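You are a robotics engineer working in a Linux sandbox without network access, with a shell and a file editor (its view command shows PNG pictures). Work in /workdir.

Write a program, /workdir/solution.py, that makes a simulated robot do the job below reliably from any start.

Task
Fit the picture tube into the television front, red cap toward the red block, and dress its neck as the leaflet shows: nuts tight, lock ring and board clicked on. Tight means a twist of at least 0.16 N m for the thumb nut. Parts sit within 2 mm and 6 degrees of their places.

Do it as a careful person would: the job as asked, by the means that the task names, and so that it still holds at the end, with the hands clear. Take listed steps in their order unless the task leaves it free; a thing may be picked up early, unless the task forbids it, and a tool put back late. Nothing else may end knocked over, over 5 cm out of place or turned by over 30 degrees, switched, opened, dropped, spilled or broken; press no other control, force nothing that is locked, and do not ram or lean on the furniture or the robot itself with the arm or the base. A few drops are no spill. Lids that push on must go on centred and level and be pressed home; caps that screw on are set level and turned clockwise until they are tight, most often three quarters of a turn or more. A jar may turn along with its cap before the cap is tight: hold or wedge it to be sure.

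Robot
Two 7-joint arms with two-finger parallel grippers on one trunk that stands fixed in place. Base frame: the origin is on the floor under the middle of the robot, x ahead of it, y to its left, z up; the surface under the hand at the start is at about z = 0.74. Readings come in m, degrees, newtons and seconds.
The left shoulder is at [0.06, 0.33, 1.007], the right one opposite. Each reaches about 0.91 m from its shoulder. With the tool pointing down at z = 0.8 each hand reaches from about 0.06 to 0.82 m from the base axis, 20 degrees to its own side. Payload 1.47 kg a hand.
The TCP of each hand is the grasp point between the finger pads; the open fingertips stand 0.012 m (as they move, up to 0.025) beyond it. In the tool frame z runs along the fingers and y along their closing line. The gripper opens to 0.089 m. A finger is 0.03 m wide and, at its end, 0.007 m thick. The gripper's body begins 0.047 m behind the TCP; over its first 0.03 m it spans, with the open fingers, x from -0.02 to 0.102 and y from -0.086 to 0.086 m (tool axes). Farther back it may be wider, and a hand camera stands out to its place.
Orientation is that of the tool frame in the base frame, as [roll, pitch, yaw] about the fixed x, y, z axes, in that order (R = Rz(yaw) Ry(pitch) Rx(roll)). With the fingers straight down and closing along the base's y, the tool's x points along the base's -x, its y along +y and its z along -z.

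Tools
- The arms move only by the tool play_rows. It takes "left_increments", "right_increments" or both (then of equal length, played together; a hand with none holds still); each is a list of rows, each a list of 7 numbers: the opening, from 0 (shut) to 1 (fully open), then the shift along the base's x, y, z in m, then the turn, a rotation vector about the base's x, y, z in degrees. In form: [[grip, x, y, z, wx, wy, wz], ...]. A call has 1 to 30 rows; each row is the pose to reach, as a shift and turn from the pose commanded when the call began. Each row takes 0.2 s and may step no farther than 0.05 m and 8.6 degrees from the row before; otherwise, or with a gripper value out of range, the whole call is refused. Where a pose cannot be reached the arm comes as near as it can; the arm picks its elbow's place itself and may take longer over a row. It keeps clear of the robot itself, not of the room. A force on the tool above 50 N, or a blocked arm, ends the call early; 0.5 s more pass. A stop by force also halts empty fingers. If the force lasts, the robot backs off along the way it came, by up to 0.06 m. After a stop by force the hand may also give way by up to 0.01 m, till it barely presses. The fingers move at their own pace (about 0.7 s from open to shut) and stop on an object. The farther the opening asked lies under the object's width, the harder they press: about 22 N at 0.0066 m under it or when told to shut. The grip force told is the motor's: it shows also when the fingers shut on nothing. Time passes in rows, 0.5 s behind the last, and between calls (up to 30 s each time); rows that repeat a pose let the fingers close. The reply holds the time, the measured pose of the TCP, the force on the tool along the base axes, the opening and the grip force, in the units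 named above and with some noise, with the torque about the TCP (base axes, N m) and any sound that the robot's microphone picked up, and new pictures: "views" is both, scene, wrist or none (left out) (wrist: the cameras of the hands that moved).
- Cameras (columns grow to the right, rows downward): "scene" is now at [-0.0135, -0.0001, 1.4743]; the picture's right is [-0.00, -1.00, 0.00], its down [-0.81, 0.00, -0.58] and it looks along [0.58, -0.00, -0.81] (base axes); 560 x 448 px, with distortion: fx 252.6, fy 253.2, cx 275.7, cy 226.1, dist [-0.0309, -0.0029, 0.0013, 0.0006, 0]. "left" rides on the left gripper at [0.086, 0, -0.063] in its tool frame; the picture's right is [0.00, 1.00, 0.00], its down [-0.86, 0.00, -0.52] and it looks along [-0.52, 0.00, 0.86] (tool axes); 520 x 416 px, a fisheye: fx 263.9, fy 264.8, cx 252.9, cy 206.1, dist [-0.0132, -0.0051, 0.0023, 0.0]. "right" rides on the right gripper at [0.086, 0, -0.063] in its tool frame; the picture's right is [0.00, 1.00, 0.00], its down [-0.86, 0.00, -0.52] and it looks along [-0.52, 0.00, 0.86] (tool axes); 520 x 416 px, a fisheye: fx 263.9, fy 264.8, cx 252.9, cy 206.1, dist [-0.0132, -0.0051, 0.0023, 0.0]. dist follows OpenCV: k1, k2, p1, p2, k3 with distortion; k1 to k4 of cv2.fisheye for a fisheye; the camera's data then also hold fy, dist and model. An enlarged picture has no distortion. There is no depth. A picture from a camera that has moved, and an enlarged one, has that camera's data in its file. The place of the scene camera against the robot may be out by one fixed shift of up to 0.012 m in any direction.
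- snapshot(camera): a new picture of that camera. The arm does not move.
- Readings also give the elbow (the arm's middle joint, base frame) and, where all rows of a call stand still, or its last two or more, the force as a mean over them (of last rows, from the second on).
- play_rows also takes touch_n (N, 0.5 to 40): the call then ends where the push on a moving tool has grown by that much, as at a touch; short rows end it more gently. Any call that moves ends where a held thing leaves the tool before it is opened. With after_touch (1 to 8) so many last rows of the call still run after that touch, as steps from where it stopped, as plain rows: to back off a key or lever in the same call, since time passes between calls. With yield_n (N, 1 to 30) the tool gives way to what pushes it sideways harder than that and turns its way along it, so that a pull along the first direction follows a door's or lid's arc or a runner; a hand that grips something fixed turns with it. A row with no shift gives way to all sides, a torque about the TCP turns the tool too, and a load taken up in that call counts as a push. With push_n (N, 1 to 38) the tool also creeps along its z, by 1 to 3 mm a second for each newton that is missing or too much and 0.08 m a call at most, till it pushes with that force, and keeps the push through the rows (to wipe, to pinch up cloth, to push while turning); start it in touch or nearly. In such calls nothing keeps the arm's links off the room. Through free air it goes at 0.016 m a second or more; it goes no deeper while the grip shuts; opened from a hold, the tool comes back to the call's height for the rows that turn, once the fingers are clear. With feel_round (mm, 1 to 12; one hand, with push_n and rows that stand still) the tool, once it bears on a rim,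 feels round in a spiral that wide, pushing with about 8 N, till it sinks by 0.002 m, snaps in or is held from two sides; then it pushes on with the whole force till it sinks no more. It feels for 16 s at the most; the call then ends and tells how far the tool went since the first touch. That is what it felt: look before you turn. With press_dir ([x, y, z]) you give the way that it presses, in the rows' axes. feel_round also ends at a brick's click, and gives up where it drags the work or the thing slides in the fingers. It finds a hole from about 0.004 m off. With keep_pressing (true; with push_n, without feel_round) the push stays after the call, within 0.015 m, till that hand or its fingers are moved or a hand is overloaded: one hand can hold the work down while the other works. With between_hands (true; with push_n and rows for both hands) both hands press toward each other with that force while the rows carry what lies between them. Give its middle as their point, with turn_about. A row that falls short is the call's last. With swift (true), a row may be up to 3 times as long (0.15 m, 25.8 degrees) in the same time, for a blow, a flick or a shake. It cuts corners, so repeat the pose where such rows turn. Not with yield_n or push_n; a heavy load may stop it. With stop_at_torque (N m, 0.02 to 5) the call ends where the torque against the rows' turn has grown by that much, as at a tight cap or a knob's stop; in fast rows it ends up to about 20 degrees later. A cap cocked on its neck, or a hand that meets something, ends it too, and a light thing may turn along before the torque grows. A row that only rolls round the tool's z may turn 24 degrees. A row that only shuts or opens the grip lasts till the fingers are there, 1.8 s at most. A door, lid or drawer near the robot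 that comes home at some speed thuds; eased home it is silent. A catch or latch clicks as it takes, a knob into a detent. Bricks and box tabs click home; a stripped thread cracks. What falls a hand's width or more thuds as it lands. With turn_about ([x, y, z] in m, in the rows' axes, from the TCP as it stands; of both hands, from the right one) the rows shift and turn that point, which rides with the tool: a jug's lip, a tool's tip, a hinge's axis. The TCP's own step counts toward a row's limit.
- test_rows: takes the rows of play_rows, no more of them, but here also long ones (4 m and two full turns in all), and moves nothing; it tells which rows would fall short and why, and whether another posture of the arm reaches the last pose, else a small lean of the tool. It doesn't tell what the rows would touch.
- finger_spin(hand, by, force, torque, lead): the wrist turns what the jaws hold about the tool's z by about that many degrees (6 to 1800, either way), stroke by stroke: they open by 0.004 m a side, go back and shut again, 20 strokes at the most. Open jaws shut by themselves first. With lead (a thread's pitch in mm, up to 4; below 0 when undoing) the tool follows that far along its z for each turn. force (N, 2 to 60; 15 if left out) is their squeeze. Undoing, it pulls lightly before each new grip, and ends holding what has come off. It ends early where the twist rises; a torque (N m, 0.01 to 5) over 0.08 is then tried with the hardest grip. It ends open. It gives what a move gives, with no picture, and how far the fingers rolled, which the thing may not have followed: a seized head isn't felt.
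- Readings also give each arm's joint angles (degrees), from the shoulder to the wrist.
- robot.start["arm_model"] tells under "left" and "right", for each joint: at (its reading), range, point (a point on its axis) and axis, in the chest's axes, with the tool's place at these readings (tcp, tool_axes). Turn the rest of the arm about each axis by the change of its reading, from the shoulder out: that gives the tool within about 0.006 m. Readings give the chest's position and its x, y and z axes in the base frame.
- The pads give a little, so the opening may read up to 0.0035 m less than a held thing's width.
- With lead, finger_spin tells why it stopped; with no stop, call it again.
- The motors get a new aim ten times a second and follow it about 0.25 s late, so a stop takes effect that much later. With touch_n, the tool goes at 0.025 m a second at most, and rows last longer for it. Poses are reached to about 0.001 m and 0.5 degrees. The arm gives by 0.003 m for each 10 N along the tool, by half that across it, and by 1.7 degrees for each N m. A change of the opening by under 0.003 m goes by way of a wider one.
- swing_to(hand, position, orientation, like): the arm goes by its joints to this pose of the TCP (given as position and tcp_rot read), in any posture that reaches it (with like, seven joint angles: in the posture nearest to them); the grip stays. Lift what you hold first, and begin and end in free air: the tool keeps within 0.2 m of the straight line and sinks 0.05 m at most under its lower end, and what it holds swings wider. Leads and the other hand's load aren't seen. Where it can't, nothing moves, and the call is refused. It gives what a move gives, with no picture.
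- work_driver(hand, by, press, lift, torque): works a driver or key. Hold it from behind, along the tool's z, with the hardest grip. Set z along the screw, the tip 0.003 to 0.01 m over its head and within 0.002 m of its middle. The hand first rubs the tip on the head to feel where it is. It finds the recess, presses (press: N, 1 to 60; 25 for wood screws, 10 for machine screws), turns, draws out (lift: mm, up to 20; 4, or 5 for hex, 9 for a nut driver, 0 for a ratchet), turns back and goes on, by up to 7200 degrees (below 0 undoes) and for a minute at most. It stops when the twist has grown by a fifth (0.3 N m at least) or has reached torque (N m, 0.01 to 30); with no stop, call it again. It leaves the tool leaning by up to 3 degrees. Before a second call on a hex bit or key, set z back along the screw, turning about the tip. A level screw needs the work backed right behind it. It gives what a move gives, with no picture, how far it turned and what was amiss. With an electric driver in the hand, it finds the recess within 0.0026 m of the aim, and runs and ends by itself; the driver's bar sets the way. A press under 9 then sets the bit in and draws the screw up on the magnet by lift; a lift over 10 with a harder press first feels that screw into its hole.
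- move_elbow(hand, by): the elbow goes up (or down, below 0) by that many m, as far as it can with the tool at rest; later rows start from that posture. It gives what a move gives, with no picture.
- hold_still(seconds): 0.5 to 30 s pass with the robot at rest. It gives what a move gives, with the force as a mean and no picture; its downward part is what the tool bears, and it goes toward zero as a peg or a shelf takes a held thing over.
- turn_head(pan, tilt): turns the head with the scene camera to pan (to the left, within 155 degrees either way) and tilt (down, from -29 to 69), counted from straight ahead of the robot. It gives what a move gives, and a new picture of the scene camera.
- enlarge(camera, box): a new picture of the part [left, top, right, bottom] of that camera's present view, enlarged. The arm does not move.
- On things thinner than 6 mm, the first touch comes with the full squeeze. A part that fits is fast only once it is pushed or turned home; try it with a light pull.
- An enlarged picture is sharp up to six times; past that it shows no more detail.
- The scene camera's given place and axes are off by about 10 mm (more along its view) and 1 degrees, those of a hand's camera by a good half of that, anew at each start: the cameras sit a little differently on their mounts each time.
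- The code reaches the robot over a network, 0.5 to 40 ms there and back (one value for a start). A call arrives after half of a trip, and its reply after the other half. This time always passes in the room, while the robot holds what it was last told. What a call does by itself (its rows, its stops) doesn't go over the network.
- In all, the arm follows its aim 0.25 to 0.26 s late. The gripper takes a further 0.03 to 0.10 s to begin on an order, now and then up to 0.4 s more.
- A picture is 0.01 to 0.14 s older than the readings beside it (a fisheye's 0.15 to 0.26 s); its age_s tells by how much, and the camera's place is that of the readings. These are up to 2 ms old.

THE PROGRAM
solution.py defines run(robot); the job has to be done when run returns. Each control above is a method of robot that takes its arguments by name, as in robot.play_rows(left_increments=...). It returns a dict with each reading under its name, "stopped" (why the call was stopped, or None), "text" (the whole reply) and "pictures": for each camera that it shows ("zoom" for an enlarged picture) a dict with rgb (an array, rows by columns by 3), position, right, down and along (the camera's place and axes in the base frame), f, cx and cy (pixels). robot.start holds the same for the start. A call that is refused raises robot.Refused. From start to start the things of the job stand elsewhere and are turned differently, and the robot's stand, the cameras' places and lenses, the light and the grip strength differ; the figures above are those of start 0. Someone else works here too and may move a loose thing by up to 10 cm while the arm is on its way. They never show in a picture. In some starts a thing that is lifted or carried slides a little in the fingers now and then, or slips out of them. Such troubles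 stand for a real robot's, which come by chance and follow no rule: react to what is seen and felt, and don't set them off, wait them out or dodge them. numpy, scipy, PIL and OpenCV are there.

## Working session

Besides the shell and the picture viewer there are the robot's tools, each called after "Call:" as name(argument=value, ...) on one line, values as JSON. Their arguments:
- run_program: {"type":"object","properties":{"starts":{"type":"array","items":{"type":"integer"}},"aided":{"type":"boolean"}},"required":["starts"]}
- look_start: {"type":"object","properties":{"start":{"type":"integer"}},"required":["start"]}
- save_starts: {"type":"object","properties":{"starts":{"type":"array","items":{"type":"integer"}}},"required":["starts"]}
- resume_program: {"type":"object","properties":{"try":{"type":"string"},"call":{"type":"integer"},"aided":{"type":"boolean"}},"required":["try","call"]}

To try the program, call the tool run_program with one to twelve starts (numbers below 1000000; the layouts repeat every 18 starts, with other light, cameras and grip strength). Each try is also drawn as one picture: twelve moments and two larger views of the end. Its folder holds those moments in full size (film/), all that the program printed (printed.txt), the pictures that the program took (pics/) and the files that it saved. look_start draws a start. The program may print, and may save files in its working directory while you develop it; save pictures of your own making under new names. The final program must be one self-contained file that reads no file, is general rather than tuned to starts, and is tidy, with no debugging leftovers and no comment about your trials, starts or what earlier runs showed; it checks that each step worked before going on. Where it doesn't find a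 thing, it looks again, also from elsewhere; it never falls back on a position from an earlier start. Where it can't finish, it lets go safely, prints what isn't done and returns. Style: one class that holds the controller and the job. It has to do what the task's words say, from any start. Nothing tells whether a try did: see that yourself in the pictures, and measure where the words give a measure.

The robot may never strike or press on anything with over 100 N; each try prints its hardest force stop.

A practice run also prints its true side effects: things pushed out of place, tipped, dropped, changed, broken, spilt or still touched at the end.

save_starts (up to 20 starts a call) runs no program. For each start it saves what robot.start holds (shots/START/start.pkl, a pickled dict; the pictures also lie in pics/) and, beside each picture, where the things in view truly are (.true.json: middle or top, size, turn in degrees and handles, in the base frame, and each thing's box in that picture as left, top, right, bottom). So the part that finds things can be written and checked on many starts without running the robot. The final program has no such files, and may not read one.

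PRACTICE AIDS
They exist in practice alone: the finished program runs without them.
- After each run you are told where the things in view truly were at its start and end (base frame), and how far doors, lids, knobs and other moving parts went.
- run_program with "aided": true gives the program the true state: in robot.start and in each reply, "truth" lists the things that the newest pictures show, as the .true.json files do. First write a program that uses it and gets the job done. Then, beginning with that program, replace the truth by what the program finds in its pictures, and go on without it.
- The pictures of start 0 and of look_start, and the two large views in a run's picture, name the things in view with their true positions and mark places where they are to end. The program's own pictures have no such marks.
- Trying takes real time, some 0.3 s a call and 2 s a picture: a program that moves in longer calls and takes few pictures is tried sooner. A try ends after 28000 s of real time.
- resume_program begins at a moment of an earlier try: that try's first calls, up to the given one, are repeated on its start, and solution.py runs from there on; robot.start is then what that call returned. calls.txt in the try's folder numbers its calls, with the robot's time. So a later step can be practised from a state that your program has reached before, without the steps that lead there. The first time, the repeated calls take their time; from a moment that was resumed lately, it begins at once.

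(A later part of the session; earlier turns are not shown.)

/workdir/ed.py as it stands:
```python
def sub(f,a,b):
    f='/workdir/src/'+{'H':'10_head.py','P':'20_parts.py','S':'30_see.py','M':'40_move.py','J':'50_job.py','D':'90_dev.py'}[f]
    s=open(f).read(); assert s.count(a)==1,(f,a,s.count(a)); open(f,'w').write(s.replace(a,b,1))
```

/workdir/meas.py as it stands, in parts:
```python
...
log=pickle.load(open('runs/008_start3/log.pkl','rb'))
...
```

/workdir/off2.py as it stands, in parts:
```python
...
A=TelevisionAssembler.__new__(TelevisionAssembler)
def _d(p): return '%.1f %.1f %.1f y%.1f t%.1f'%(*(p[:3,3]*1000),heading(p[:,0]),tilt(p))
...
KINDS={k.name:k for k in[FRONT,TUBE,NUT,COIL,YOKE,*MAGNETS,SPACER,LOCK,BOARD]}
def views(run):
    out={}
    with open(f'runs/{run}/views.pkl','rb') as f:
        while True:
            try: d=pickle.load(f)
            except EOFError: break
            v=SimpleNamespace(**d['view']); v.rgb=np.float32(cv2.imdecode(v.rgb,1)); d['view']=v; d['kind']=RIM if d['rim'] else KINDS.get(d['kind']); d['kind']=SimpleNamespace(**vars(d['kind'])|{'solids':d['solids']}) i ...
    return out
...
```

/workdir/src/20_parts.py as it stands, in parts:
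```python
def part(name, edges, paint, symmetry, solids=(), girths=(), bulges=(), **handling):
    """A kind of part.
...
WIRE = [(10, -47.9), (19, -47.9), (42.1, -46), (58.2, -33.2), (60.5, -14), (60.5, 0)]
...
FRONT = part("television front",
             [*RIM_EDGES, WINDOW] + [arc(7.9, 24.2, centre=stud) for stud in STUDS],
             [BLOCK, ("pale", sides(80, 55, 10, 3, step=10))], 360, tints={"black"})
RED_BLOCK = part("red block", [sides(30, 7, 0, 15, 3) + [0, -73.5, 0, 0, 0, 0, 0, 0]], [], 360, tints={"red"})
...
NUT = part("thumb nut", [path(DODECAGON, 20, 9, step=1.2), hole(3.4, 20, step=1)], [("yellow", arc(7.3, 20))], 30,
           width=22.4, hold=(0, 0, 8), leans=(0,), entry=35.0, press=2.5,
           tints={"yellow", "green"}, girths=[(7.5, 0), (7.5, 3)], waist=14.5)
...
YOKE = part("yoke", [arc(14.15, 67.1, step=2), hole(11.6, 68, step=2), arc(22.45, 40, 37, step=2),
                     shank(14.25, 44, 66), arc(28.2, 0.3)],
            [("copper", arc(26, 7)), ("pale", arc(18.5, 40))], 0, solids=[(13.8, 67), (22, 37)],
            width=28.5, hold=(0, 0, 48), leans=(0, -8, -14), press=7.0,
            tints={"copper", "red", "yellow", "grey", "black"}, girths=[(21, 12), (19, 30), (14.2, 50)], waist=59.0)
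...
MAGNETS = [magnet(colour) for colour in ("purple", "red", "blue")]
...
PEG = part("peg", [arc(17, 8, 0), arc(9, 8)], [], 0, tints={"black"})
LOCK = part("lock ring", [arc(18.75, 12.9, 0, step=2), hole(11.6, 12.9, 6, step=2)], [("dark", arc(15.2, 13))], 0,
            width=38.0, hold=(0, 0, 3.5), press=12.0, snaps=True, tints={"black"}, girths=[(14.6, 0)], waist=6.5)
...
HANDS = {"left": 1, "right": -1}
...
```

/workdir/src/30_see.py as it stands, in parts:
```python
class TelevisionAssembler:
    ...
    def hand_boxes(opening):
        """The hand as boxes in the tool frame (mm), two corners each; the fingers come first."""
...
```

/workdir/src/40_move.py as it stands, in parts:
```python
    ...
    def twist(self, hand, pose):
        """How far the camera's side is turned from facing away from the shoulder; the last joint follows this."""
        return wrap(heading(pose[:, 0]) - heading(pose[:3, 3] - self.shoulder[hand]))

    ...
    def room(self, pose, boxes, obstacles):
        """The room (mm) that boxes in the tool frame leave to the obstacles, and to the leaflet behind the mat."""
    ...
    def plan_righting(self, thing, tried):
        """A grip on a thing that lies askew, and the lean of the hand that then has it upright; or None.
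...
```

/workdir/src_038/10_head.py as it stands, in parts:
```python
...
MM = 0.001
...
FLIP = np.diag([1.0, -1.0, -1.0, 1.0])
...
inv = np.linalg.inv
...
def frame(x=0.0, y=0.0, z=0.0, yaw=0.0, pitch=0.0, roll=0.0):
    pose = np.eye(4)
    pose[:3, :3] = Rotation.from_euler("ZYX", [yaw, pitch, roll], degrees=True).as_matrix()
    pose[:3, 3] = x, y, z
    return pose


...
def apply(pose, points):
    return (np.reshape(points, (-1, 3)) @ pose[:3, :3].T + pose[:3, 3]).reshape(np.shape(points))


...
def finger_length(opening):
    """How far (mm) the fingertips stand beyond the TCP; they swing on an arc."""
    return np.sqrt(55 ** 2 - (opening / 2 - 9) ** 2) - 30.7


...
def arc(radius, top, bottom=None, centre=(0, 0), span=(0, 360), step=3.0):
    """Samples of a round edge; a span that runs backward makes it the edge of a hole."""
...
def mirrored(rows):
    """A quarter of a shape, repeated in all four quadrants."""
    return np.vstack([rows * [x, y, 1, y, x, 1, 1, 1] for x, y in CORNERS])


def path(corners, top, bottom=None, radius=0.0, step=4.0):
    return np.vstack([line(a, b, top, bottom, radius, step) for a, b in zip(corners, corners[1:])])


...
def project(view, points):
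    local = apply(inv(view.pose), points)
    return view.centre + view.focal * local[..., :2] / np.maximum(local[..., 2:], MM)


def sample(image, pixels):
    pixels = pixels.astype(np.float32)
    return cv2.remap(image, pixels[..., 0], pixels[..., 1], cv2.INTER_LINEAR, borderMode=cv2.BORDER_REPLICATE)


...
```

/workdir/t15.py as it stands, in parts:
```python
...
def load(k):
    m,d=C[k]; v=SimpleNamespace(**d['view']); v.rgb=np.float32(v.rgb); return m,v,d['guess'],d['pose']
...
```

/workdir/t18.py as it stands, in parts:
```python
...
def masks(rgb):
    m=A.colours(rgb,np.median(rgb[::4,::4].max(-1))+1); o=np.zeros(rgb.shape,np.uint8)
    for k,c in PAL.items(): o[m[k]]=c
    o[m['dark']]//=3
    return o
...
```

```bash
cd /workdir && cat x12.py mkres.py t41.py t43.py xl.sh rep.sh off2.py ed.py; ./xl.sh 044_start140 | head -150
```

```text
def run(robot):
    d=restore(robot); loc,find=d.locate,d.find; lim=[0]; rnd=np.random.default_rng(SEED)
    def limited(f):
        def g(*a):
            if d.state['t']>lim[0]: raise RuntimeError('enough')
            return f(*a)
        return g
    d.locate,d.find=limited(loc),limited(find)
    def fetch(kind):
        t0=d.state['t']; lim[0]=t0+230
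        place=next(p for k,p in d.todo if k is kind)
        try: m=d.fetch(kind,[frame(*np.array(place)*MM,yaw) for yaw in range(0,360,kind.fits)]); d.p('##### GOT',kind.name,'%.0f s'%(d.state['t']-t0)); return m
        except RuntimeError as e: d.p('##### FAILED',kind.name,e)
    try:
        for kind,n in PLAN:
            m=fetch(kind)
            for i in range(n):
                if not m: break
                while True:
                    p=rnd.uniform(-1,1,2)*[98,80]
                    if norm(p)>70: break
                h=m.hand; th=d.load.thing
                goal=frame(*apply(d.front,np.r_[p,HEIGHT+24]*MM),heading((m.goal@m.grip)[:,0])+rnd.uniform(-20,20))@FLIP
                d.travel(h,d.within_reach(h,goal)); d.p('DROP',kind.name,np.round(p)); d.release(h,kind,d.aim[h][2,3]); d.lose(th); d.searches=0
                m=fetch(kind)
            if m: d.set_down()
            d.searches=0
    except Exception: traceback.print_exc()
    for h in HANDS: d.park(h)
SEED=2; HEIGHT=150; PLAN=[(MAGNETS[1],2),(SPACER,1),(LOCK,1)]
# usage: mkres.py START DONE hook.py  -> builds solution.py that resumes with DONE steps fitted
import pickle,sys,base64,zlib,numpy as np,subprocess
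k=pickle.load(open(f'runs/040_start{sys.argv[1]}/setup.pkl','rb'))
for c in k['lens'].values(): c['rgb']=np.zeros(np.shape(c['rgb']),np.uint8)
open('/tmp/res.py','w').write(f'''
import base64,zlib
KEEP=pickle.loads(zlib.decompress(base64.b64decode({base64.b64encode(zlib.compress(pickle.dumps(k)))!r})))
DONE={sys.argv[2]}
def restore(robot):
    robot.start['pictures']=KEEP['lens']
    d=Dev(robot); kinds={{k.name:k for k,_ in STEPS}}
    for k,v in KEEP.items(): setattr(d,k,v)
    d.todo=STEPS[DONE:]; d.fitted=[(k,frame(*np.array(p)*MM-.005*UP*(k is NUT))) for k,p in STEPS[:DONE]]
    d.loose=[SimpleNamespace(kind=kinds[n],pose=p,upright=False) for n,p in KEEP['loose'] if all(k.name!=n for k,_ in d.fitted)]
    d.pegs=[shifted(p,z=-.008) for n,p in KEEP['loose'] if kinds[n].rest]
    d.opening={{h:d.width(h) for h in HANDS}}
    d.measure_neck('right')
    return d
'''+open(sys.argv[3]).read())
subprocess.run(['./build.sh','/tmp/res.py'])
from off2 import *
from off2 import _d
k=pickle.load(open('runs/040_start140/setup.pkl','rb'))
for n,v in k.items(): setattr(A,n,v)
A.pegs=[]; A.fitted=[(k_,frame(*np.array(p)*MM)) for k_,p in STEPS[:12]]
A.loose=[]; A.busy='right'; A.aim={h:frame(0.3,0.47*s,1.07)@FLIP for h,s in HANDS.items()}
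print({n:len(k_.skin) for n,k_ in KINDS.items()},len(A.obstacles()))
def lean(x,y,z,up,t,yaw): return frame(x*MM,y*MM,z*MM,up,-t)@frame(yaw=yaw-up)
R=MAGNETS[1]
cases=[('rim near nut',R,lean(91,-37,11,0,22,110)),('rim middle',R,lean(91,-8,11,0,22,110)),('flat near nut',R,lean(81,-34,3.2,0,0,115)),('flat mid',R,lean(81,-6,3.2,0,0,115)),('flat mid',R,lean(-81,-6,3.2,0,0,90)),
('spacer nut',SPACER,lean(81,38,3.2,0,0,0)),('spacer mid',SPACER,lean(81,10,3.2,0,0,0)),('lock nut',LOCK,lean(82,38,3.2,0,0,0)),('lock mid',LOCK,lean(82,10,3.2,0,0,0)),
('y rim nut',R,lean(50,70,9,90,19,0)),('y rim mid',R,lean(15,70,9,90,19,0)),('y rim mid2',R,lean(15,75,11,90,22,40)),('-y rim nut',R,lean(50,-72,10,-90,20,30)),('block',R,lean(10,-76,15,0,0,20)),
('y band',R,lean(15,68,15,-90,38,0)),('y band nut',R,lean(48,68,15,-90,38,0)),('funnel',R,lean(50,5,48,180,30,80)),('round nut',R,lean(82,66,23,0,0,30)),
('nut',NUT,frame(.082,.040,.0135,90,90)@frame(z=-.01)),('nut',NUT,frame(.082,.0,.0135,0,90)@frame(z=-.01))]
for name,kind,p in cases:
    th=SimpleNamespace(kind=kind,pose=A.front@p); A.loose=[th]; out=[]
    A.fitted=[(k_,frame(*np.array(p)*MM-.005*UP*(k_ is NUT))) for k_,p in STEPS[:12 if kind is not NUT else 3]]
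    for f in (lambda:A.plan_righting(th,[]),lambda:A.plan_drawing(th,[])):
        t=time.time(); m=f(); out.append('%s %.1fs'%(m and '%s c%.1f %s room %.1f ov %.1f'%(m.hand,m.cost,_d(inv(A.front)@m.tool),A.room(m.tool,A.hand_boxes(getattr(m,'width',-10)+10),A.obstacles(th))[0],getattr(m,'overlap',0)),time.time()-t))

    print(name,'|'.join(out))
from off2 import *
from off2 import _d
import glob
for run in sys.argv[1:]:
    V=views(run); f=open(f'runs/{run}/tri.pkl','rb')
    while True:
        try: t=pickle.load(f)
        except EOFError: break
        K=KINDS|{'peg':PEG,'red block':RED_BLOCK}
        A.front,A.mat=t['front'],t['mat']; A.standing=lambda th:[(K[n],p) for n,p in t['standing']]
        o=[]; A.note_triangulation=lambda v,th,p,s:o.append('%.2f moved %.1f'%(s,gap(p,t['pose'])[0])); A.note_coloured=lambda c:o.append('c%.2f'%c)
        r=A.triangulate([V[t['n']+i].view for i in range(3)],SimpleNamespace(kind=K[t['kind']],pose=t['guess']))
        old=[l for l in open(f'runs/{run}/log.txt') if f"TRI#{t['n']} " in l][0].split(t['kind'])[1].split()[0]
        print(run,t['n'],t['kind'],'old',old,'new',o,r is not None,flush=True)
#!/bin/bash
grep -v "elbow\|see#\|^ *[0-9.]* plan [^N]\|drawing None\|coloured [01].[5-9]\|coloured 1" runs/$1/log.txt | sed 's/\(TRI#[0-9]* [a-z ]* [0-9.]*\) .*local/\1/' | cut -c1-150
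#!/bin/bash
for r in runs/$1_*; do echo "== $r ins $(grep -c ' insert ' $r/log.txt) snaps $(grep -E 'insert (lock|board)' $r/log.txt | grep -c 'clicked True') $(grep PLACED $r/log.txt | tail -n 1 | cut -c8-)"; grep -E '!!|TRI#|set_down|righting|NONE|coloured' $r/log.txt | grep -v " snap " | grep -v 'set_down w 1[78]' | cut -c1-${2:-200}; done
import pickle,sys,time,numpy as np,cv2
from meas import sheet
exec(''.join(open('src/'+f).read() for f in['10_head.py','20_parts.py','30_see.py','40_move.py','50_job.py']))
np.set_printoptions(precision=2,suppress=True,linewidth=200)
A=TelevisionAssembler.__new__(TelevisionAssembler)
def _d(p): return '%.1f %.1f %.1f y%.1f t%.1f'%(*(p[:3,3]*1000),heading(p[:,0]),tilt(p))
def _r(a,b):
    q=inv(a)@b; return '(%.2f %.2f %.2f y%.1f t%.1f)'%(*(q[:3,3]*1000),heading(q[:,0]),tilt(q))
def note(view,kind,guess,score,kept,ks,free,fs,pose): print('   ',kind.name,'sc %.2f'%score,'kept',_r(guess,kept),'%.2f'%ks,'free',_r(kept,free),'%.2f'%fs,'FREE' if pose is free else '','@',_d(pose))
A.note=note
KINDS={k.name:k for k in[FRONT,TUBE,NUT,COIL,YOKE,*MAGNETS,SPACER,LOCK,BOARD]}
def views(run):
    out={}
    with open(f'runs/{run}/views.pkl','rb') as f:
        while True:
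            try: d=pickle.load(f)
            except EOFError: break
            v=SimpleNamespace(**d['view']); v.rgb=np.float32(cv2.imdecode(v.rgb,1)); d['view']=v; d['kind']=RIM if d['rim'] else KINDS.get(d['kind']); d['kind']=SimpleNamespace(**vars(d['kind'])|{'solids':d['solids']}) if 'solids' in d else d['kind']; out[d['n']]=SimpleNamespace(**d)
    return out
def draw(v,kind,pose,text='',W=520):
    S=W/max(v.rgb.shape[:2])
    im=cv2.resize(np.uint8(255*(v.rgb/255)**0.7),None,fx=S,fy=S,interpolation=cv2.INTER_AREA)
    m=A.match(v,kind,pose,2.5) if pose is not None and kind is not None else None
    if m is not None:
        for q,o,w in zip(project(v,apply(pose,m.points)),m.offset,m.weight):
            q=(q+0.5)*S-0.5
            cv2.circle(im,(int(q[0]*16),int(q[1]*16)),16,(0,255,0) if abs(o)<1.2 and w>0.2 else (255,0,255),-1,cv2.LINE_AA,4)
    cv2.putText(im,text,(5,18),0,0.55,(255,255,0),2)
    return im
if __name__=='__main__':
    W=int(sys.argv[1]); ims=[]
    for a in sys.argv[2:]:
        run,idx=a.split(':'); V=views(run)
        for part_ in idx.split(','):
            lo,*hi=map(int,part_.split('-'))
            for i in range(lo,(hi or [lo])[0]+1): ims.append(draw(V[i].view,V[i].kind,V[i].pose,f'{run[4:]} {i}',W))
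    sheet(ims,1560//W)
def sub(f,a,b):
    f='/workdir/src/'+{'H':'10_head.py','P':'20_parts.py','S':'30_see.py','M':'40_move.py','J':'50_job.py','D':'90_dev.py'}[f]
    s=open(f).read(); assert s.count(a)==1,(f,a,s.count(a)); open(f,'w').write(s.replace(a,b,1))
1006.6 neck [[-0.59, -1.14, 0.0], [-1.12, -1.07, 0.0]]
1013.3   search red ring 1.19 475 -18 | 0.83 441 77 | 0.71 463 -330 | 0.71 385 -114 | 0.68 463 -186 | 0.57 437 120
1031.8   TRI#4 red ring 0.80 (91.06 -36.58 11.29 y-71.0 t21.6) slant 22 low 3.8
1031.8   righting ('left', 'cost 38.6', '98.7 -26.9 30.0 y50.0 t30.0', 'tw -1', 'open 55.4', 'end 30') 4.0s
1031.8   drawing ('left', 'cost 13.3', '97.3 -36.6 43.1 y-0.0 t34.0', 'tw -50') 0.8s
1061.0   short -0.3 overlap 0.0
1094.1   TRI#8 red ring 0.95 (109.11 -36.41 11.56 y107.6 t35.4) slant 35 low -0.3
1094.1   righting None 0.5s
1103.0   search red ring 1.15 478 -41 | 0.83 441 77 | 0.71 463 -330 | 0.71 385 -114 | 0.68 463 -186 | 0.56 437 28
1121.6   TRI#12 red ring 0.97 (109.18 -36.64 11.64 y107.4 t36.1) slant 36 low -0.4
1121.6   righting None 0.4s
1160.6   search red ring 1.33 473 -35 | 1.00 472 -38 | 0.82 460 -320 | 0.75 440 76 | 0.73 385 -110 | 0.72 459 -320
1185.4   TRI#16 red ring 0.97 (108.83 -36.41 12.17 y107.8 t36.4) slant 36 low 0.0
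1185.4   righting None 0.4s
1194.0   search red ring 0.81 441 77 | 0.71 463 -330 | 0.71 385 -114 | 0.68 463 -186 | 0.65 476 -41 | 0.58 437 120
1213.0   TRI#20 red ring -0.04 454.6 92.2 773.4 y-109.6 t80.5 local (-18.20 -56.00 26.82 y-18.6 t80.5) slant 80 low -0.1
1213.0     coloured 0.10
1219.6   search red ring 0.72 385 -114 | 0.71 463 -330 | 0.68 463 -186 | 0.65 478 -41 | 0.58 437 120 | 0.57 441 77
1255.4   TRI#24 red ring -0.15 385.3 -109.8 758.9 y-0.0 t73.6 local (184.96 -121.79 12.31 y90.9 t73.6) slant 74 low -7.3
1255.4     coloured 0.00
1255.4 ##### FAILED red ring enough
1276.7 ##### GOT spacer 21 s
1280.2 DROP spacer [ 62. -65.]
1281.1   !! right n1  at 444.9 12.3 921.3 y93.5 t0.1 err [ 1.  -0.3  0.7] F [0.2, 0.1, -0.2] M [0.0, -0.01, 0.02] w 54.7 J -102 -14 141 111 10 58 -59 
1289.0   search spacer 0.93 493 580 | 0.83 312 307 | 0.77 483 635 | 0.73 481 606 | 0.70 530 626 | 0.69 515 601
1306.9   TRI#29 spacer 0.66 (-488.94 -43.92 11.75 y-177.8 t37.1) slant 37 low -0.0
1306.9     coloured 0.00
1315.2   search spacer 0.83 312 307 | 0.78 481 635 | 0.71 483 606 | 0.70 530 626 | 0.69 515 601 | 0.68 493 580
1337.8   TRI#33 spacer 0.74 (-226.92 -194.52 18.37 y20.2 t89.2) slant 89 low -1.1
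1337.8   righting ('left', 'cost 5.5', '-223.6 -203.5 31.6 y110.0 t22.0', 'tw 26', 'open 49.0', 'end 30') 0.1s
1344.6   !! left n27  at 291.4 291.5 845.5 y19.1 t21.6 err [ 2.  -1.3 11.7] F [-1.2, 0.5, 0.9] M [0.02, -0.03, -0.05] w 49.1 J 77 -115 -66 181 -90 116
1344.6   short 70.3 overlap 8.0
1353.0   !! left n33  at 290.6 250.2 996.7 y-120.9 t0.5 err [ 1.7 -1.6 10.1] F [0.2, -0.3, 0.4] M [0.04, 0.0, -0.02] w 89.1 J 121 -101 -38 142 -52 129
1366.9   TRI#36 spacer 0.76 (-225.75 -197.19 18.50 y-159.8 t89.3) slant 89 low -1.0
1366.9   righting ('left', 'cost 5.6', '-228.0 -191.1 36.8 y110.0 t0.0', 'tw 25', 'open 49.1', 'end -62') 0.2s
1382.7   short -0.6 overlap 5.0
1389.8   set_down w 36.1
1402.2   set down at 306.3 313.4 746.6 y-90.0 t0.0 tw -90 tilt 62 [65.6, -33.9, -109.7, 153.7, 17.7, 57.3, -140.8]
1418.3   TRI#39 spacer 0.99 (-240.04 -207.75 0.51 y105.6 t1.5) slant 1 low 0.0
1436.6 ##### GOT spacer 154 s
1436.6   set_down w 35.9
1446.4   set down at 305.6 314.0 746.6 y-30.0 t0.0 tw 4 tilt 0 [-8.8, -27.5, 16.2, 172.6, 13.2, 34.7, -5.1]
1472.8 ##### GOT lock ring 26 s
1477.9 DROP lock ring [-87. -36.]
1487.5   search lock ring 1.01 490 166 | 0.92 558 32 | 0.91 641 93 | 0.91 749 620 | 0.83 455 -184 | 0.83 456 -256
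1505.5   TRI#46 lock ring 0.19 (-92.88 -28.55 9.22 y133.9 t27.9) slant 28 low 0.5
1505.5     coloured 0.20
1512.7   search lock ring 0.92 558 32 | 0.91 750 621 | 0.91 637 96 | 0.85 518 111 | 0.84 456 -256 | 0.84 380 -256
1532.4   TRI#50 lock ring 0.13 (40.71 22.38 21.14 y-46.7 t77.4) slant 103 low 0.0
1532.4     coloured 0.16
1575.7   search lock ring 1.12 485 165 | 1.08 484 162 | 0.94 462 34 | 0.91 489 115 | 0.87 468 129 | 0.86 639 509
1598.3   TRI#54 lock ring 0.20 (-93.04 -28.67 8.90 y17.0 t28.5) slant 28 low -0.0
1598.3     coloured 0.20
1605.4   search lock ring 0.91 749 621 | 0.91 641 93 | 0.84 456 -256 | 0.84 380 -256 | 0.83 455 -184 | 0.83 559 126
1626.4   TRI#57 lock ring 0.95 (-549.22 243.08 18.15 y100.2 t75.2) slant 75 low 0.0
1626.4   righting ('left', 'cost 16.0', '-533.9 241.2 35.8 y-10.0 t22.0', 'tw -122', 'open 48.8', 'end -53') 0.1s
1635.2   !! left n55  at 594.5 553.9 1085.4 y-3.4 t13.0 err [-161.7  -27.2  247.3] F [-0.3, -0.8, -0.7] M [-0.01, 0.02, -0.01] w 49.0 J -20 50 -2 21 -
1635.2   short 258.4 overlap 5.0
1669.3   TRI#60 lock ring 0.98 (-549.21 243.35 18.17 y96.3 t76.7) slant 77 low -0.1
1669.3   righting ('left', 'cost 21.2', '-533.9 241.7 35.7 y-10.0 t22.0', 'tw -122', 'open 49.1', 'end -54') 0.1s
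1692.3   short -0.6 overlap 5.0
1717.9   TRI#63 lock ring 0.93 (-545.05 248.23 18.50 y74.5 t84.1) slant 84 low -0.1
1717.9   righting ('left', 'cost 25.0', '-528.2 242.6 33.8 y-20.0 t30.0', 'tw -132', 'open 48.4', 'end -54') 0.1s
1740.2   short 0.0 overlap 5.0
1750.5 ##### FAILED lock ring enough
```

```bash
cd /workdir && python off2.py 390 044_start140:46-48,57-59,8-10,29-31; grep -n "def sheet" -A8 meas.py; ls runs/044_start140
```

```text
35:def sheet(ims,cols,out='pics/m.png'):
36-    h=max(i.shape[0] for i in ims);w=max(i.shape[1] for i in ims)
37-    W=np.zeros((h*((len(ims)+cols-1)//cols),w*cols,3),np.uint8)
38-    for k,i in enumerate(ims): W[k//cols*h:k//cols*h+i.shape[0],k%cols*w:k%cols*w+i.shape[1]]=i
39-    cv2.imwrite(out,W[...,::-1])
40-X,Y,Z=np.eye(3)
41-if __name__=='__main__':
42-    calib()
43-    b=np.array([-0.0005,0.0001,0])
calls.txt
film
film.png
log.txt
moves.txt
pics
printed.txt
solution.py
top_1013.jpg
top_1103.jpg
top_1194.jpg
top_1219.jpg
top_1289.jpg
top_1315.jpg
top_1487.jpg
top_1512.jpg
top_1605.jpg
tri.pkl
views.pkl
```

View /workdir/pics/m.png

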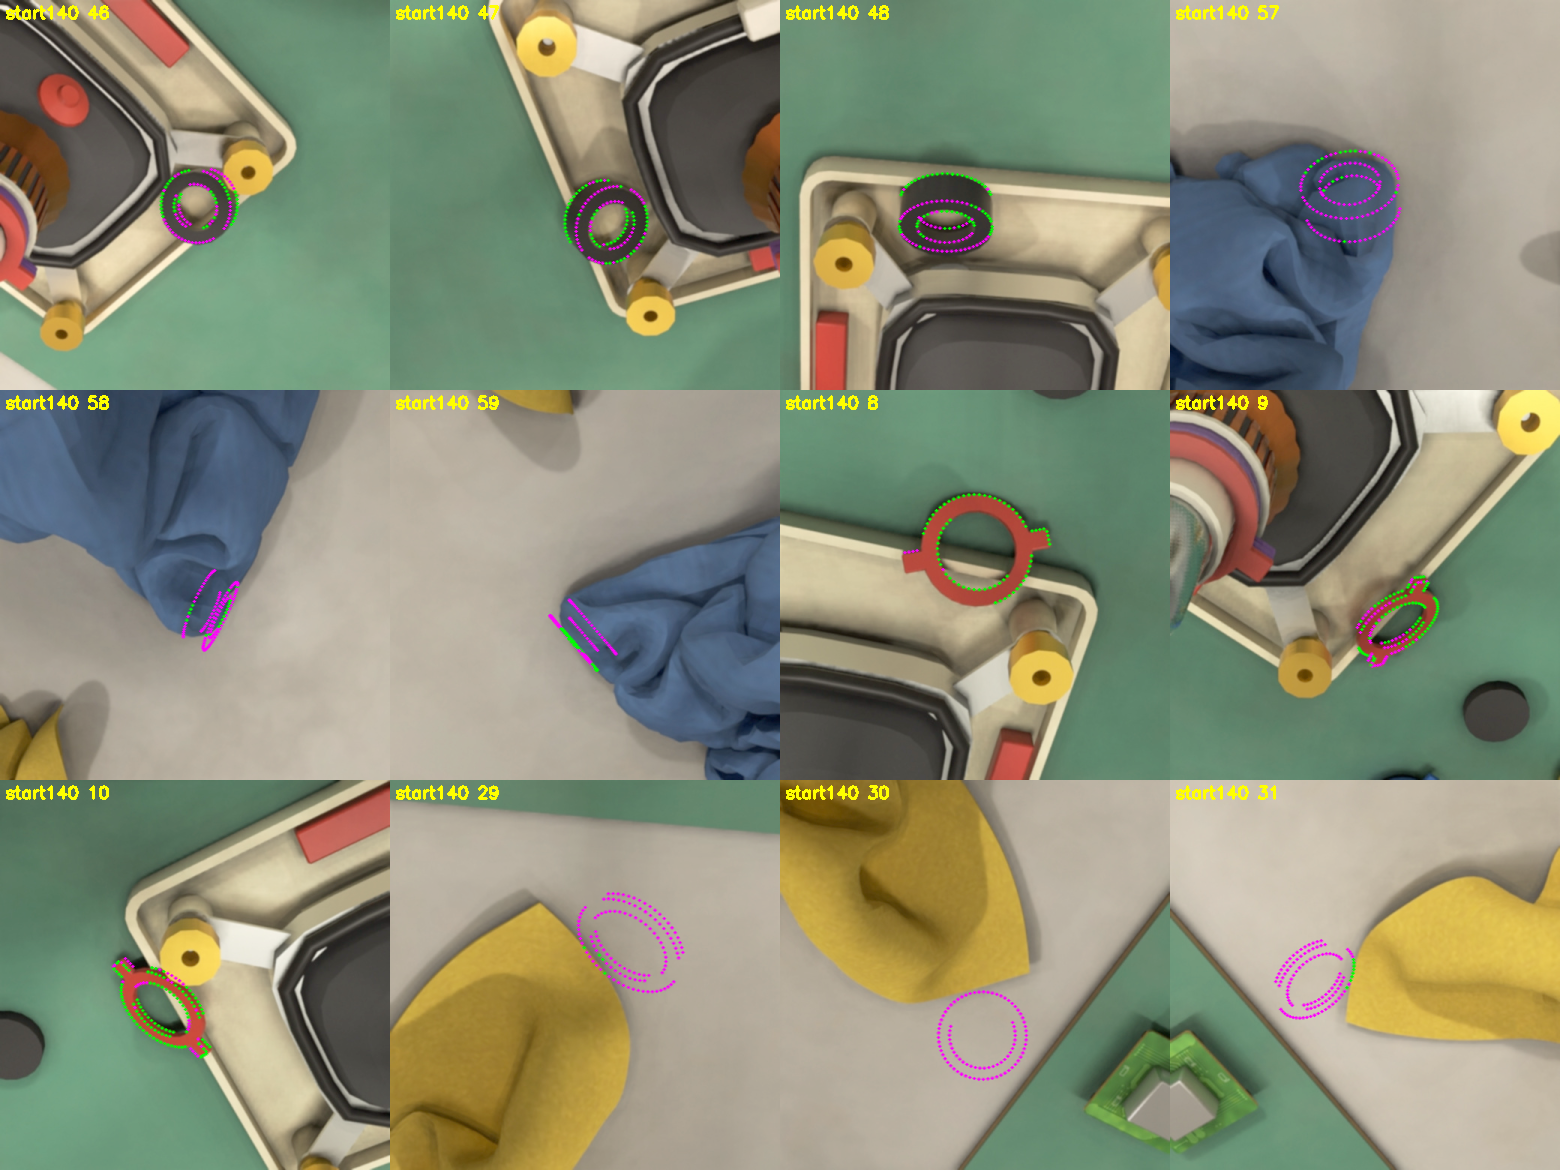

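```bash
cd /workdir && ls -la pics/m.png
```

```text
-rw-r--r-- 1 agent agent 1940748 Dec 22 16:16 pics/m.png
```

```bash
cd /workdir && cp -r src src_044 && cat > e.py <<'EOF'
from ed import sub
sub('P','def part(name, edges, paint, symmetry, solids=(), girths=(), bulges=(), **handling):','def part(name, edges, paint, symmetry, solids=(), girths=(), **handling):')
sub('P','    bulges are further edges, which show poorly but which the fingers must keep clear of;\n','')
sub('P','np.vstack([edges, *bulges] + [arc(girth','np.vstack([edges] + [arc(girth')
sub('P',', (36, 60)], bulges=[mirrored(path(WIRE, 27, radius=3.6))],',', (36, 60)],')
sub('P','step=10))], 360, tints={"black"})\n','step=10))], 360, tints={"grey"})\n')
sub('P','SILHOUETTE = part(','FUNNEL = part("funnel", [mirrored(path(WIRE, 27, radius=3.6))], [], 360, girths=[(48, 41), (30, 70)], tints={"black"})\nSILHOUETTE = part(')
sub('M','''        return ([(FRONT, self.front), (RED_BLOCK, self.front)] + [(kind, self.front @ seat) for kind, seat in self.fitted]
                + [(thing.kind, thing.pose) for thing in self.loose if thing is not without] + [(PEG, peg) for peg in self.pegs])''',
'''        return ([(kind, self.front) for kind in (FRONT, RED_BLOCK, FUNNEL)] + [(PEG, peg) for peg in self.pegs]
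                + [(kind, self.front @ seat) for kind, seat in self.fitted]
                + [(thing.kind, thing.pose) for thing in self.loose if thing is not without])''')
sub('S','''        return masks | {"dark": dark, "black": dark & masks["grey"] | (bright < 0.3), "pale": (bright > 0.6) & masks["grey"]}''',
'''        black = dark & masks["grey"] | (bright < 0.3) & (np.hypot(red, blue) < 0.5)
        return masks | {"dark": dark, "black": black, "pale": (bright > 0.6) & masks["grey"]}''')
sub('S','(own & ~masks["grey"], min(','(own & ~masks["pale"], min(')
EOF
python e.py && sed -i "s/'red block':RED_BLOCK}/'red block':RED_BLOCK,'funnel':FUNNEL}/; s/A.standing=lambda th:\[(K\[n\],p) for n,p in t\['standing'\]\]/A.standing=lambda th:[(K[n],p) for n,p in t['standing']]+[(FUNNEL,t['front'])]/" t43.py
ls runs/*/tri.pkl
cat > t45.py <<'EOF'
from off2 import *
from off2 import _d
k=pickle.load(open('runs/040_start140/setup.pkl','rb'))
for n,v in k.items(): setattr(A,n,v)
f=open('runs/044_start140/tri.pkl','rb'); pickle.load(f); t=pickle.load(f)
K=KINDS|{'peg':PEG,'red block':RED_BLOCK}
A.front=t['front']; A.standing=lambda th:[(K[n],p) for n,p in t['standing']]+[(FUNNEL,t['front'])]
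A.busy='right'; A.aim={h:frame(0.3,0.47*s,1.07)@FLIP for h,s in HANDS.items()}
th=SimpleNamespace(kind=MAGNETS[1],pose=t['pose'])
print(_d(A.front),(inv(A.front)@th.pose))
st=A.strain
def strain(hand,pose,boxes,obs,lr):
    r=st(hand,pose,boxes,obs,lr)
    if hand=='right': print(_d(inv(A.front)@pose),len(boxes),'room %.1f'%A.room(pose,boxes,obs)[0],'tw %.0f'%A.twist(hand,pose),r)
    return r
A.strain=strain
print(A.plan_righting(th,[]))
EOF
python t45.py | sort -k8 -n -r | head -30; (python t43.py 044_start140 > /tmp/a.txt 2>&1 &) ; sleep 45; cat /tmp/a.txt
```

```text
runs/023_start12/tri.pkl
runs/023_start3/tri.pkl
runs/024_start0/tri.pkl
runs/024_start17/tri.pkl
runs/026_start73/tri.pkl
runs/026_start74/tri.pkl
runs/026_start78/tri.pkl
runs/027_start5/tri.pkl
runs/027_start6/tri.pkl
runs/028_start5/tri.pkl
runs/029_start81/tri.pkl
runs/029_start83/tri.pkl
runs/029_start86/tri.pkl
runs/030_start98/tri.pkl
runs/031_start14/tri.pkl
runs/031_start9/tri.pkl
runs/032_start106/tri.pkl
runs/032_start110/tri.pkl
runs/034_start130/tri.pkl
runs/034_start132/tri.pkl
runs/034_start134/tri.pkl
runs/041_start140/tri.pkl
runs/043_start140/tri.pkl
runs/044_start140/tri.pkl
510.1 73.4 746.6 y-90.8 t0.0 [[-0.29 -0.76  0.58  0.11]
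None
 [ 0.93 -0.37 -0.02 -0.04]
 [ 0.23  0.53  0.82  0.01]
 [ 0.    0.    0.    1.  ]]
125.1 -36.4 28.8 y0.0 t22.0 2 room -1.8 tw -125 inf
125.1 -36.4 28.8 y-180.0 t22.0 2 room -1.8 tw 55 inf
124.3 -36.4 27.0 y0.0 t22.0 2 room -1.8 tw -125 inf
124.3 -36.4 27.0 y-180.0 t22.0 2 room -1.8 tw 55 inf
123.0 -36.4 30.5 y0.0 t15.0 2 room -1.8 tw -125 inf
123.0 -36.4 30.5 y-180.0 t15.0 2 room -1.8 tw 55 inf
122.5 -36.4 28.6 y0.0 t15.0 2 room -1.8 tw -125 inf
122.5 -36.4 28.6 y-180.0 t15.0 2 room -1.8 tw 55 inf
122.0 -36.4 26.7 y0.0 t15.0 2 room -1.8 tw -125 inf
122.0 -36.4 26.7 y-180.0 t15.0 2 room -1.8 tw 55 inf
120.8 -36.4 32.0 y0.0 t8.0 2 room -1.9 tw -125 inf
120.8 -36.4 32.0 y-180.0 t8.0 2 room -1.9 tw 55 inf
120.5 -36.4 30.0 y0.0 t8.0 2 room -1.9 tw -125 inf
120.5 -36.4 30.0 y-180.0 t8.0 2 room -1.9 tw 55 inf
120.2 -36.4 28.0 y0.0 t8.0 2 room -1.9 tw -125 inf
120.2 -36.4 28.0 y-180.0 t8.0 2 room -1.9 tw 55 inf
119.8 -36.4 25.1 y0.0 t8.0 2 room -1.9 tw -125 inf
119.8 -36.4 25.1 y-180.0 t8.0 2 room -1.9 tw 55 inf
119.0 -36.4 32.9 y180.0 t3.0 2 room -1.9 tw 55 inf
119.0 -36.4 32.9 y-0.0 t3.0 2 room -1.9 tw -125 inf
118.9 -36.4 30.9 y180.0 t3.0 2 room -1.9 tw 54 inf
118.9 -36.4 30.9 y-0.0 t3.0 2 room -1.9 tw -126 inf
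118.8 -36.4 28.9 y180.0 t3.0 2 room -1.9 tw 54 inf
118.8 -36.4 28.9 y-0.0 t3.0 2 room -1.9 tw -126 inf
118.7 -36.4 25.9 y180.0 t3.0 2 room -1.9 tw 54 inf
044_start140 4 red ring old 0.80 new ['0.80 moved 0.1', 'c0.89'] True
044_start140 8 red ring old 0.95 new ['0.95 moved 0.2', 'c1.00'] True
044_start140 12 red ring old 0.97 new ['0.97 moved 0.2', 'c1.00'] True
044_start140 16 red ring old 0.97 new ['0.97 moved 0.1', 'c1.00'] True
044_start140 20 red ring old -0.04 new ['-0.03 moved 5.2', 'c0.09'] False
044_start140 24 red ring old -0.15 new ['-0.15 moved 0.4', 'c0.00'] False
044_start140 29 spacer old 0.66 new ['0.67 moved 1.7', 'c0.00'] False
044_start140 33 spacer old 0.74 new ['0.74 moved 0.2', 'c0.78'] True
044_start140 36 spacer old 0.76 new ['0.76 moved 0.3', 'c0.78'] True
044_start140 39 spacer old 0.99 new ['0.99 moved 0.1', 'c1.00'] True
044_start140 46 lock ring old 0.19 new ['0.98 moved 1.0', 'c1.00'] True
044_start140 50 lock ring old 0.13 new ['0.29 moved 21.5', 'c0.13'] False
044_start140 54 lock ring old 0.20 new ['0.98 moved 0.9', 'c1.00'] True
044_start140 57 lock ring old 0.95 new ['0.94 moved 10.0', 'c0.92'] True
044_start140 60 lock ring old 0.98 new ['0.98 moved 0.3', 'c0.66'] True
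044_start140 63 lock ring old 0.93 new ['0.94 moved 1.1', 'c0.55'] True
```

```bash
cd /workdir && cat > e.py <<'EOF'
from ed import sub
sub('S','def hand_boxes(opening):','def hand_boxes(opening, length=24):')
sub('S','(15, half + 8, 24)]','(15, half + 8, length)]')
sub('M','np.vstack([self.hand_boxes(opening), self.hand_boxes(width)])','np.vstack([self.hand_boxes(each, finger_length(each)) for each in (opening, width)])')
EOF
python e.py; python t45.py | tail -12
cat > t46.py <<'EOF'
from off2 import *
import glob
V=views('044_start140')
def stats(v,pose,kind):
    px=project(v,apply(pose,kind.paint[0][1][None,:,:3]*MM)); c=sample(v.rgb,px)[0]; t=np.log(c+10)
    return np.median(c,0),np.percentile(t[:,0]-t[:,1],[10,50,90]),np.percentile(t[:,2]-t[:,1],[10,50,90]),np.median(c.max(1))/np.median(v.rgb.max(-1))
for i in (46,47,48,57,58,59): print(i,*stats(V[i].view,V[i].pose,LOCK))
for r in sorted(glob.glob('runs/03[024]_*')+glob.glob('runs/029_*')):
    try: V=views(r[5:])
    except Exception: continue
    d=next((d for d in V.values() if d.kind.name=='lock ring'),None)
    if d: print(r,*stats(d.view,d.pose,LOCK))
EOF
timeout 200 python t46.py
```

```text
96.3 -34.0 27.1 y-10.0 t30.0 2 room -4.0 tw -137 inf
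94.8 -33.8 27.1 y-10.0 t30.0 2 room -4.0 tw -138 inf
93.8 -33.6 27.1 y-10.0 t30.0 2 room -4.0 tw -138 inf
92.8 -33.4 27.1 y-10.0 t30.0 2 room -4.0 tw -138 inf
109.9 -36.4 28.9 y-10.0 t30.0 2 room -4.0 tw -136 inf
108.5 -36.2 31.5 y-10.0 t30.0 2 room -4.0 tw -136 inf
107.5 -36.0 33.2 y-10.0 t30.0 2 room -4.0 tw -137 inf
106.5 -35.8 34.9 y-10.0 t30.0 2 room -4.0 tw -137 inf
namespace(cost=np.float64(14.298626948830488), hand='left', tool=array([[-0.01, -1.  ,  0.01,  0.47],
       [-0.87,  0.01,  0.5 , -0.05],
       [-0.5 ,  0.  , -0.87,  0.78],
       [ 0.  ,  0.  ,  0.  ,  1.  ]]), opening=np.float64(62.49917084091596), lean=np.float64(-5.384697162408884), overlap=np.float64(0.9999999999999645))
46 [43. 40. 36.] [0.06 0.06 0.07] [-0.1  -0.08 -0.07] 0.344
47 [30.5 27.  25. ] [0.07 0.08 0.1 ] [-0.12 -0.1  -0.03] 0.28504673
48 [30.09 27.   24.74] [0.05 0.07 0.1 ] [-0.11 -0.04 -0.03] 0.26631638
57 [39.88 49.5  68.5 ] [-0.29 -0.25  0.  ] [0.01 0.25 0.28] 0.5036765
58 [106.35 100.5   91.12] [-0.27  0.04  0.06] [-0.11 -0.05  0.28] 0.8646588
59 [104.03  98.38  94.06] [-0.04  0.04  0.06] [-0.1  -0.07  0.07] 0.72748786
runs/029_start81 [29.03 49.   40.  ] [-0.45 -0.41 -0.37] [-0.18 -0.16 -0.15] 0.5051546
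runs/029_start83 [30.75 32.75 33.5 ] [-0.05 -0.05 -0.04] [0.02 0.02 0.03] 0.29130435
runs/029_start86 [32.49 34.8  35.  ] [-0.09 -0.05 -0.04] [-0.01  0.    0.02] 0.35714287
runs/029_start89 [58.9  59.54 63.92] [-0.02 -0.01 -0.01] [0.06 0.06 0.06] 0.55105066
runs/030_start100 [35.32 36.32 34.32] [-0.03 -0.02  0.04] [-0.05 -0.03 -0.01] 0.36687183
runs/030_start90 [34.48 31.75 29.  ] [0.02 0.05 0.06] [-0.1  -0.08 -0.03] 0.348327
runs/030_start93 [41.12 41.98 41.98] [-0.04 -0.03  0.  ] [0. 0. 0.] 0.3650773
runs/030_start94 [47.   47.01 47.  ] [-0.01  0.    0.  ] [-0.01  0.    0.  ] 0.47486585
runs/030_start97 [30.89 32.89 33.39] [-0.05 -0.05 -0.04] [0.   0.01 0.02] 0.32414764
runs/030_start98 [29.43 28.66 27.43] [0.04 0.06 0.08] [-0.04 -0.03 -0.02] 0.2745843
runs/032_start102 [21.59 20.52 19.79] [-0.03  0.06  0.07] [-0.06 -0.04 -0.03] 0.33990383
runs/032_start103 [30.33 29.96 28.96] [-0.02  0.    0.05] [-0.05  0.    0.  ] 0.3714938
runs/032_start105 [31.53 31.75 31.53] [-0.02  0.    0.  ] [-0.05 -0.    0.  ] 0.34885818
runs/032_start106 [49.5  73.61 57.61] [-0.39 -0.16 -0.03] [-0.22 -0.18 -0.12] 0.93176425
runs/032_start109 [29.   29.85 27.94] [-0.03 -0.02  0.01] [-0.05 -0.05 -0.04] 0.34055397
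runs/032_start110 [35. 33. 32.] [0.03 0.05 0.05] [-0.03 -0.02 -0.02] 0.3301887
runs/034_start129 [40.71 41.5  41.5 ] [-0.04 -0.03  0.  ] [0. 0. 0.] 0.38360092
runs/034_start130 [39. 39. 39.] [0. 0. 0.] [0. 0. 0.] 0.5
runs/034_start131 [39.35 40.13 38.5 ] [-0.02 -0.02  0.02] [-0.04 -0.04 -0.02] 0.47212777
runs/034_start132 [31.   29.22 28.17] [-0.03  0.01  0.05] [-0.05 -0.04 -0.02] 0.37897772
runs/034_start133 [47.38 43.41 41.95] [0.05 0.07 0.08] [-0.07 -0.02 -0.02] 0.5446076
runs/034_start134 [24.84 26.   26.  ] [-0.06 -0.05  0.  ] [0. 0. 0.] 0.32911393
```

```bash
cd /workdir && cat > e.py <<'EOF'
from ed import sub
sub('S','''        black = dark & masks["grey"] | (bright < 0.3) & (np.hypot(red, blue) < 0.5)
        return masks | {"dark": dark, "black": black, "pale": (bright > 0.6) & masks["grey"]}''',
'''        return masks | {"dark": dark, "black": dark & (np.hypot(red, blue) < 0.25), "pale": (bright > 0.6) & masks["grey"]}''')
sub('S','coloured > (0.07 if kind is YOKE else 0.4)','coloured > (0.07 if kind is YOKE else 0.25 if kind is NUT else 0.4)')
EOF
python e.py; grep -c "TRI#.* \(lock\|yoke\|thumb\)" runs/*/log.txt | grep -v ":0"
sed -i "s/        K=KINDS|/        if t['kind'][:4] not in ('lock','yoke','thum'): continue\n        K=KINDS|/" t43.py
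(python t43.py 044_start140 023_start12 023_start3 024_start0 024_start17 026_start73 026_start74 026_start78 027_start5 027_start6 > /tmp/a.txt 2>&1 &) ; python t43.py 028_start5 029_start81 029_start83 029_start86 030_start98 031_start14 031_start9 032_start106 032_start110 034_start130 034_start132 034_start134; sleep 20; cat /tmp/a.txt
```

```text
runs/023_start12/log.txt:6
runs/023_start3/log.txt:6
runs/024_start0/log.txt:8
runs/024_start17/log.txt:9
runs/026_start74/log.txt:7
runs/026_start78/log.txt:1
runs/027_start5/log.txt:3
runs/027_start6/log.txt:6
runs/029_start81/log.txt:1
runs/029_start83/log.txt:1
runs/029_start86/log.txt:1
runs/030_start98/log.txt:12
runs/031_start14/log.txt:7
runs/031_start9/log.txt:21
runs/032_start106/log.txt:1
runs/032_start110/log.txt:1
runs/034_start130/log.txt:1
runs/034_start132/log.txt:1
runs/034_start134/log.txt:2
runs/044_start140/log.txt:6
029_start81 73 lock ring old 0.90 new ['0.82 moved 0.3', 'c1.00'] True
029_start83 24 thumb nut old 0.83 new ['0.84 moved 0.8', 'c0.87'] True
029_start86 40 yoke old 1.00 new ['0.99 moved 5.9', 'c0.30'] True
030_start98 38 yoke old 0.99 new ['0.99 moved 65.1', 'c0.39'] True
030_start98 41 yoke old 0.99 new ['0.98 moved 62.8', 'c0.40'] True
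030_start98 44 yoke old 0.99 new ['0.99 moved 58.0', 'c0.40'] True
030_start98 47 yoke old 1.00 new ['0.97 moved 38.2', 'c0.33'] True
030_start98 50 yoke old 1.00 new ['0.97 moved 52.1', 'c0.37'] True
030_start98 53 yoke old 1.00 new ['0.97 moved 34.4', 'c0.38'] True
030_start98 56 yoke old 1.00 new ['0.98 moved 45.2', 'c0.40'] True
030_start98 59 yoke old 1.00 new ['0.99 moved 69.6', 'c0.35'] True
030_start98 62 yoke old 0.91 new ['0.91 moved 1.5', 'c0.53'] True
030_start98 65 yoke old 0.98 new ['0.98 moved 0.3', 'c0.52'] True
030_start98 68 yoke old 0.99 new ['0.98 moved 0.6', 'c0.54'] True
030_start98 71 yoke old 0.98 new ['0.98 moved 0.3', 'c0.52'] True
031_start14 24 thumb nut old 0.95 new ['0.95 moved 7.2', 'c0.58'] True
031_start14 27 thumb nut old 0.92 new ['0.92 moved 0.6', 'c0.58'] True
031_start14 30 thumb nut old 0.95 new ['0.94 moved 1.9', 'c1.00'] True
031_start14 39 yoke old -0.43 new ['-0.34 moved 78.4', 'c0.00'] False
031_start14 42 yoke old 0.99 new ['0.99 moved 5.8', 'c0.21'] True
031_start14 45 yoke old 0.99 new ['0.99 moved 0.5', 'c0.16'] True
031_start14 94 lock ring old 0.93 new ['0.90 moved 0.4', 'c1.00'] True
031_start9 25 thumb nut old 0.95 new ['0.94 moved 8.4', 'c0.58'] True
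031_start9 28 thumb nut old 0.94 new ['0.94 moved 0.4', 'c0.64'] True
031_start9 31 thumb nut old 0.96 new ['0.96 moved 0.4', 'c1.00'] True
031_start9 41 yoke old 0.69 new ['0.33 moved 17.8', 'c0.00'] False
031_start9 44 yoke old 0.87 new ['0.77 moved 66.9', 'c0.00'] False
031_start9 47 yoke old 0.73 new ['0.60 moved 26.6', 'c0.00'] False
031_start9 50 yoke old 0.83 new ['0.59 moved 32.3', 'c0.00'] False
031_start9 53 yoke old 0.73 new ['0.63 moved 63.3', 'c0.00'] False
031_start9 56 yoke old 0.77 new ['0.59 moved 79.3', 'c0.00'] False
031_start9 59 yoke old 0.98 new ['0.98 moved 2.2', 'c0.30'] True
031_start9 91 lock ring old 0.55 new ['0.73 moved 167.5', 'c0.33'] False
031_start9 94 lock ring old 0.60 new ['0.55 moved 13.5', 'c0.37'] False
031_start9 97 lock ring old 0.64 new ['0.60 moved 9.7', 'c0.39'] False
031_start9 100 lock ring old 0.67 new ['0.68 moved 112.3', 'c0.25'] False
031_start9 103 lock ring old 0.83 new ['0.77 moved 22.5', 'c0.08'] False
031_start9 106 lock ring old 0.88 new ['0.82 moved 16.7', 'c0.27'] False
031_start9 109 lock ring old 0.98 new ['0.98 moved 13.3', 'c1.00'] True
031_start9 112 lock ring old 0.97 new ['0.94 moved 2.9', 'c0.96'] True
031_start9 115 lock ring old 0.97 new ['0.94 moved 0.0', 'c0.98'] True
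031_start9 118 lock ring old 0.97 new ['0.93 moved 0.5', 'c0.96'] True
031_start9 121 lock ring old 0.99 new ['0.96 moved 0.7', 'c1.00'] True
032_start106 85 lock ring old 0.68 new ['0.68 moved 1.3', 'c0.00'] False
032_start110 43 yoke old 0.99 new ['0.99 moved 0.5', 'c0.25'] True
034_start130 43 yoke old 1.00 new ['1.00 moved 0.4', 'c0.27'] True
034_start132 42 yoke old 0.99 new ['0.99 moved 3.4', 'c0.11'] True
034_start134 47 yoke old 0.99 new ['0.99 moved 1.8', 'c0.22'] True
034_start134 50 yoke old 1.00 new ['0.99 moved 1.2', 'c0.19'] True
044_start140 46 lock ring old 0.19 new ['0.87 moved 2.0', 'c1.00'] True
044_start140 50 lock ring old 0.13 new ['0.17 moved 26.0', 'c-0.18'] False
044_start140 54 lock ring old 0.20 new ['0.86 moved 14.8', 'c0.72'] True
044_start140 57 lock ring old 0.95 new ['0.72 moved 23.2', 'c0.00'] False
044_start140 60 lock ring old 0.98 new ['0.73 moved 25.0', 'c0.00'] False
044_start140 63 lock ring old 0.93 new ['0.72 moved 23.0', 'c0.00'] False
Traceback (most recent call last):
  File "/workdir/t43.py", line 11, in <module>
    A.front,A.mat=t['front'],t['mat']; A.standing=lambda th:[(K[n],p) for n,p in t['standing']]+[(FUNNEL,t['front'])]
                             ~^^^^^^^
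KeyError: 'mat'
```

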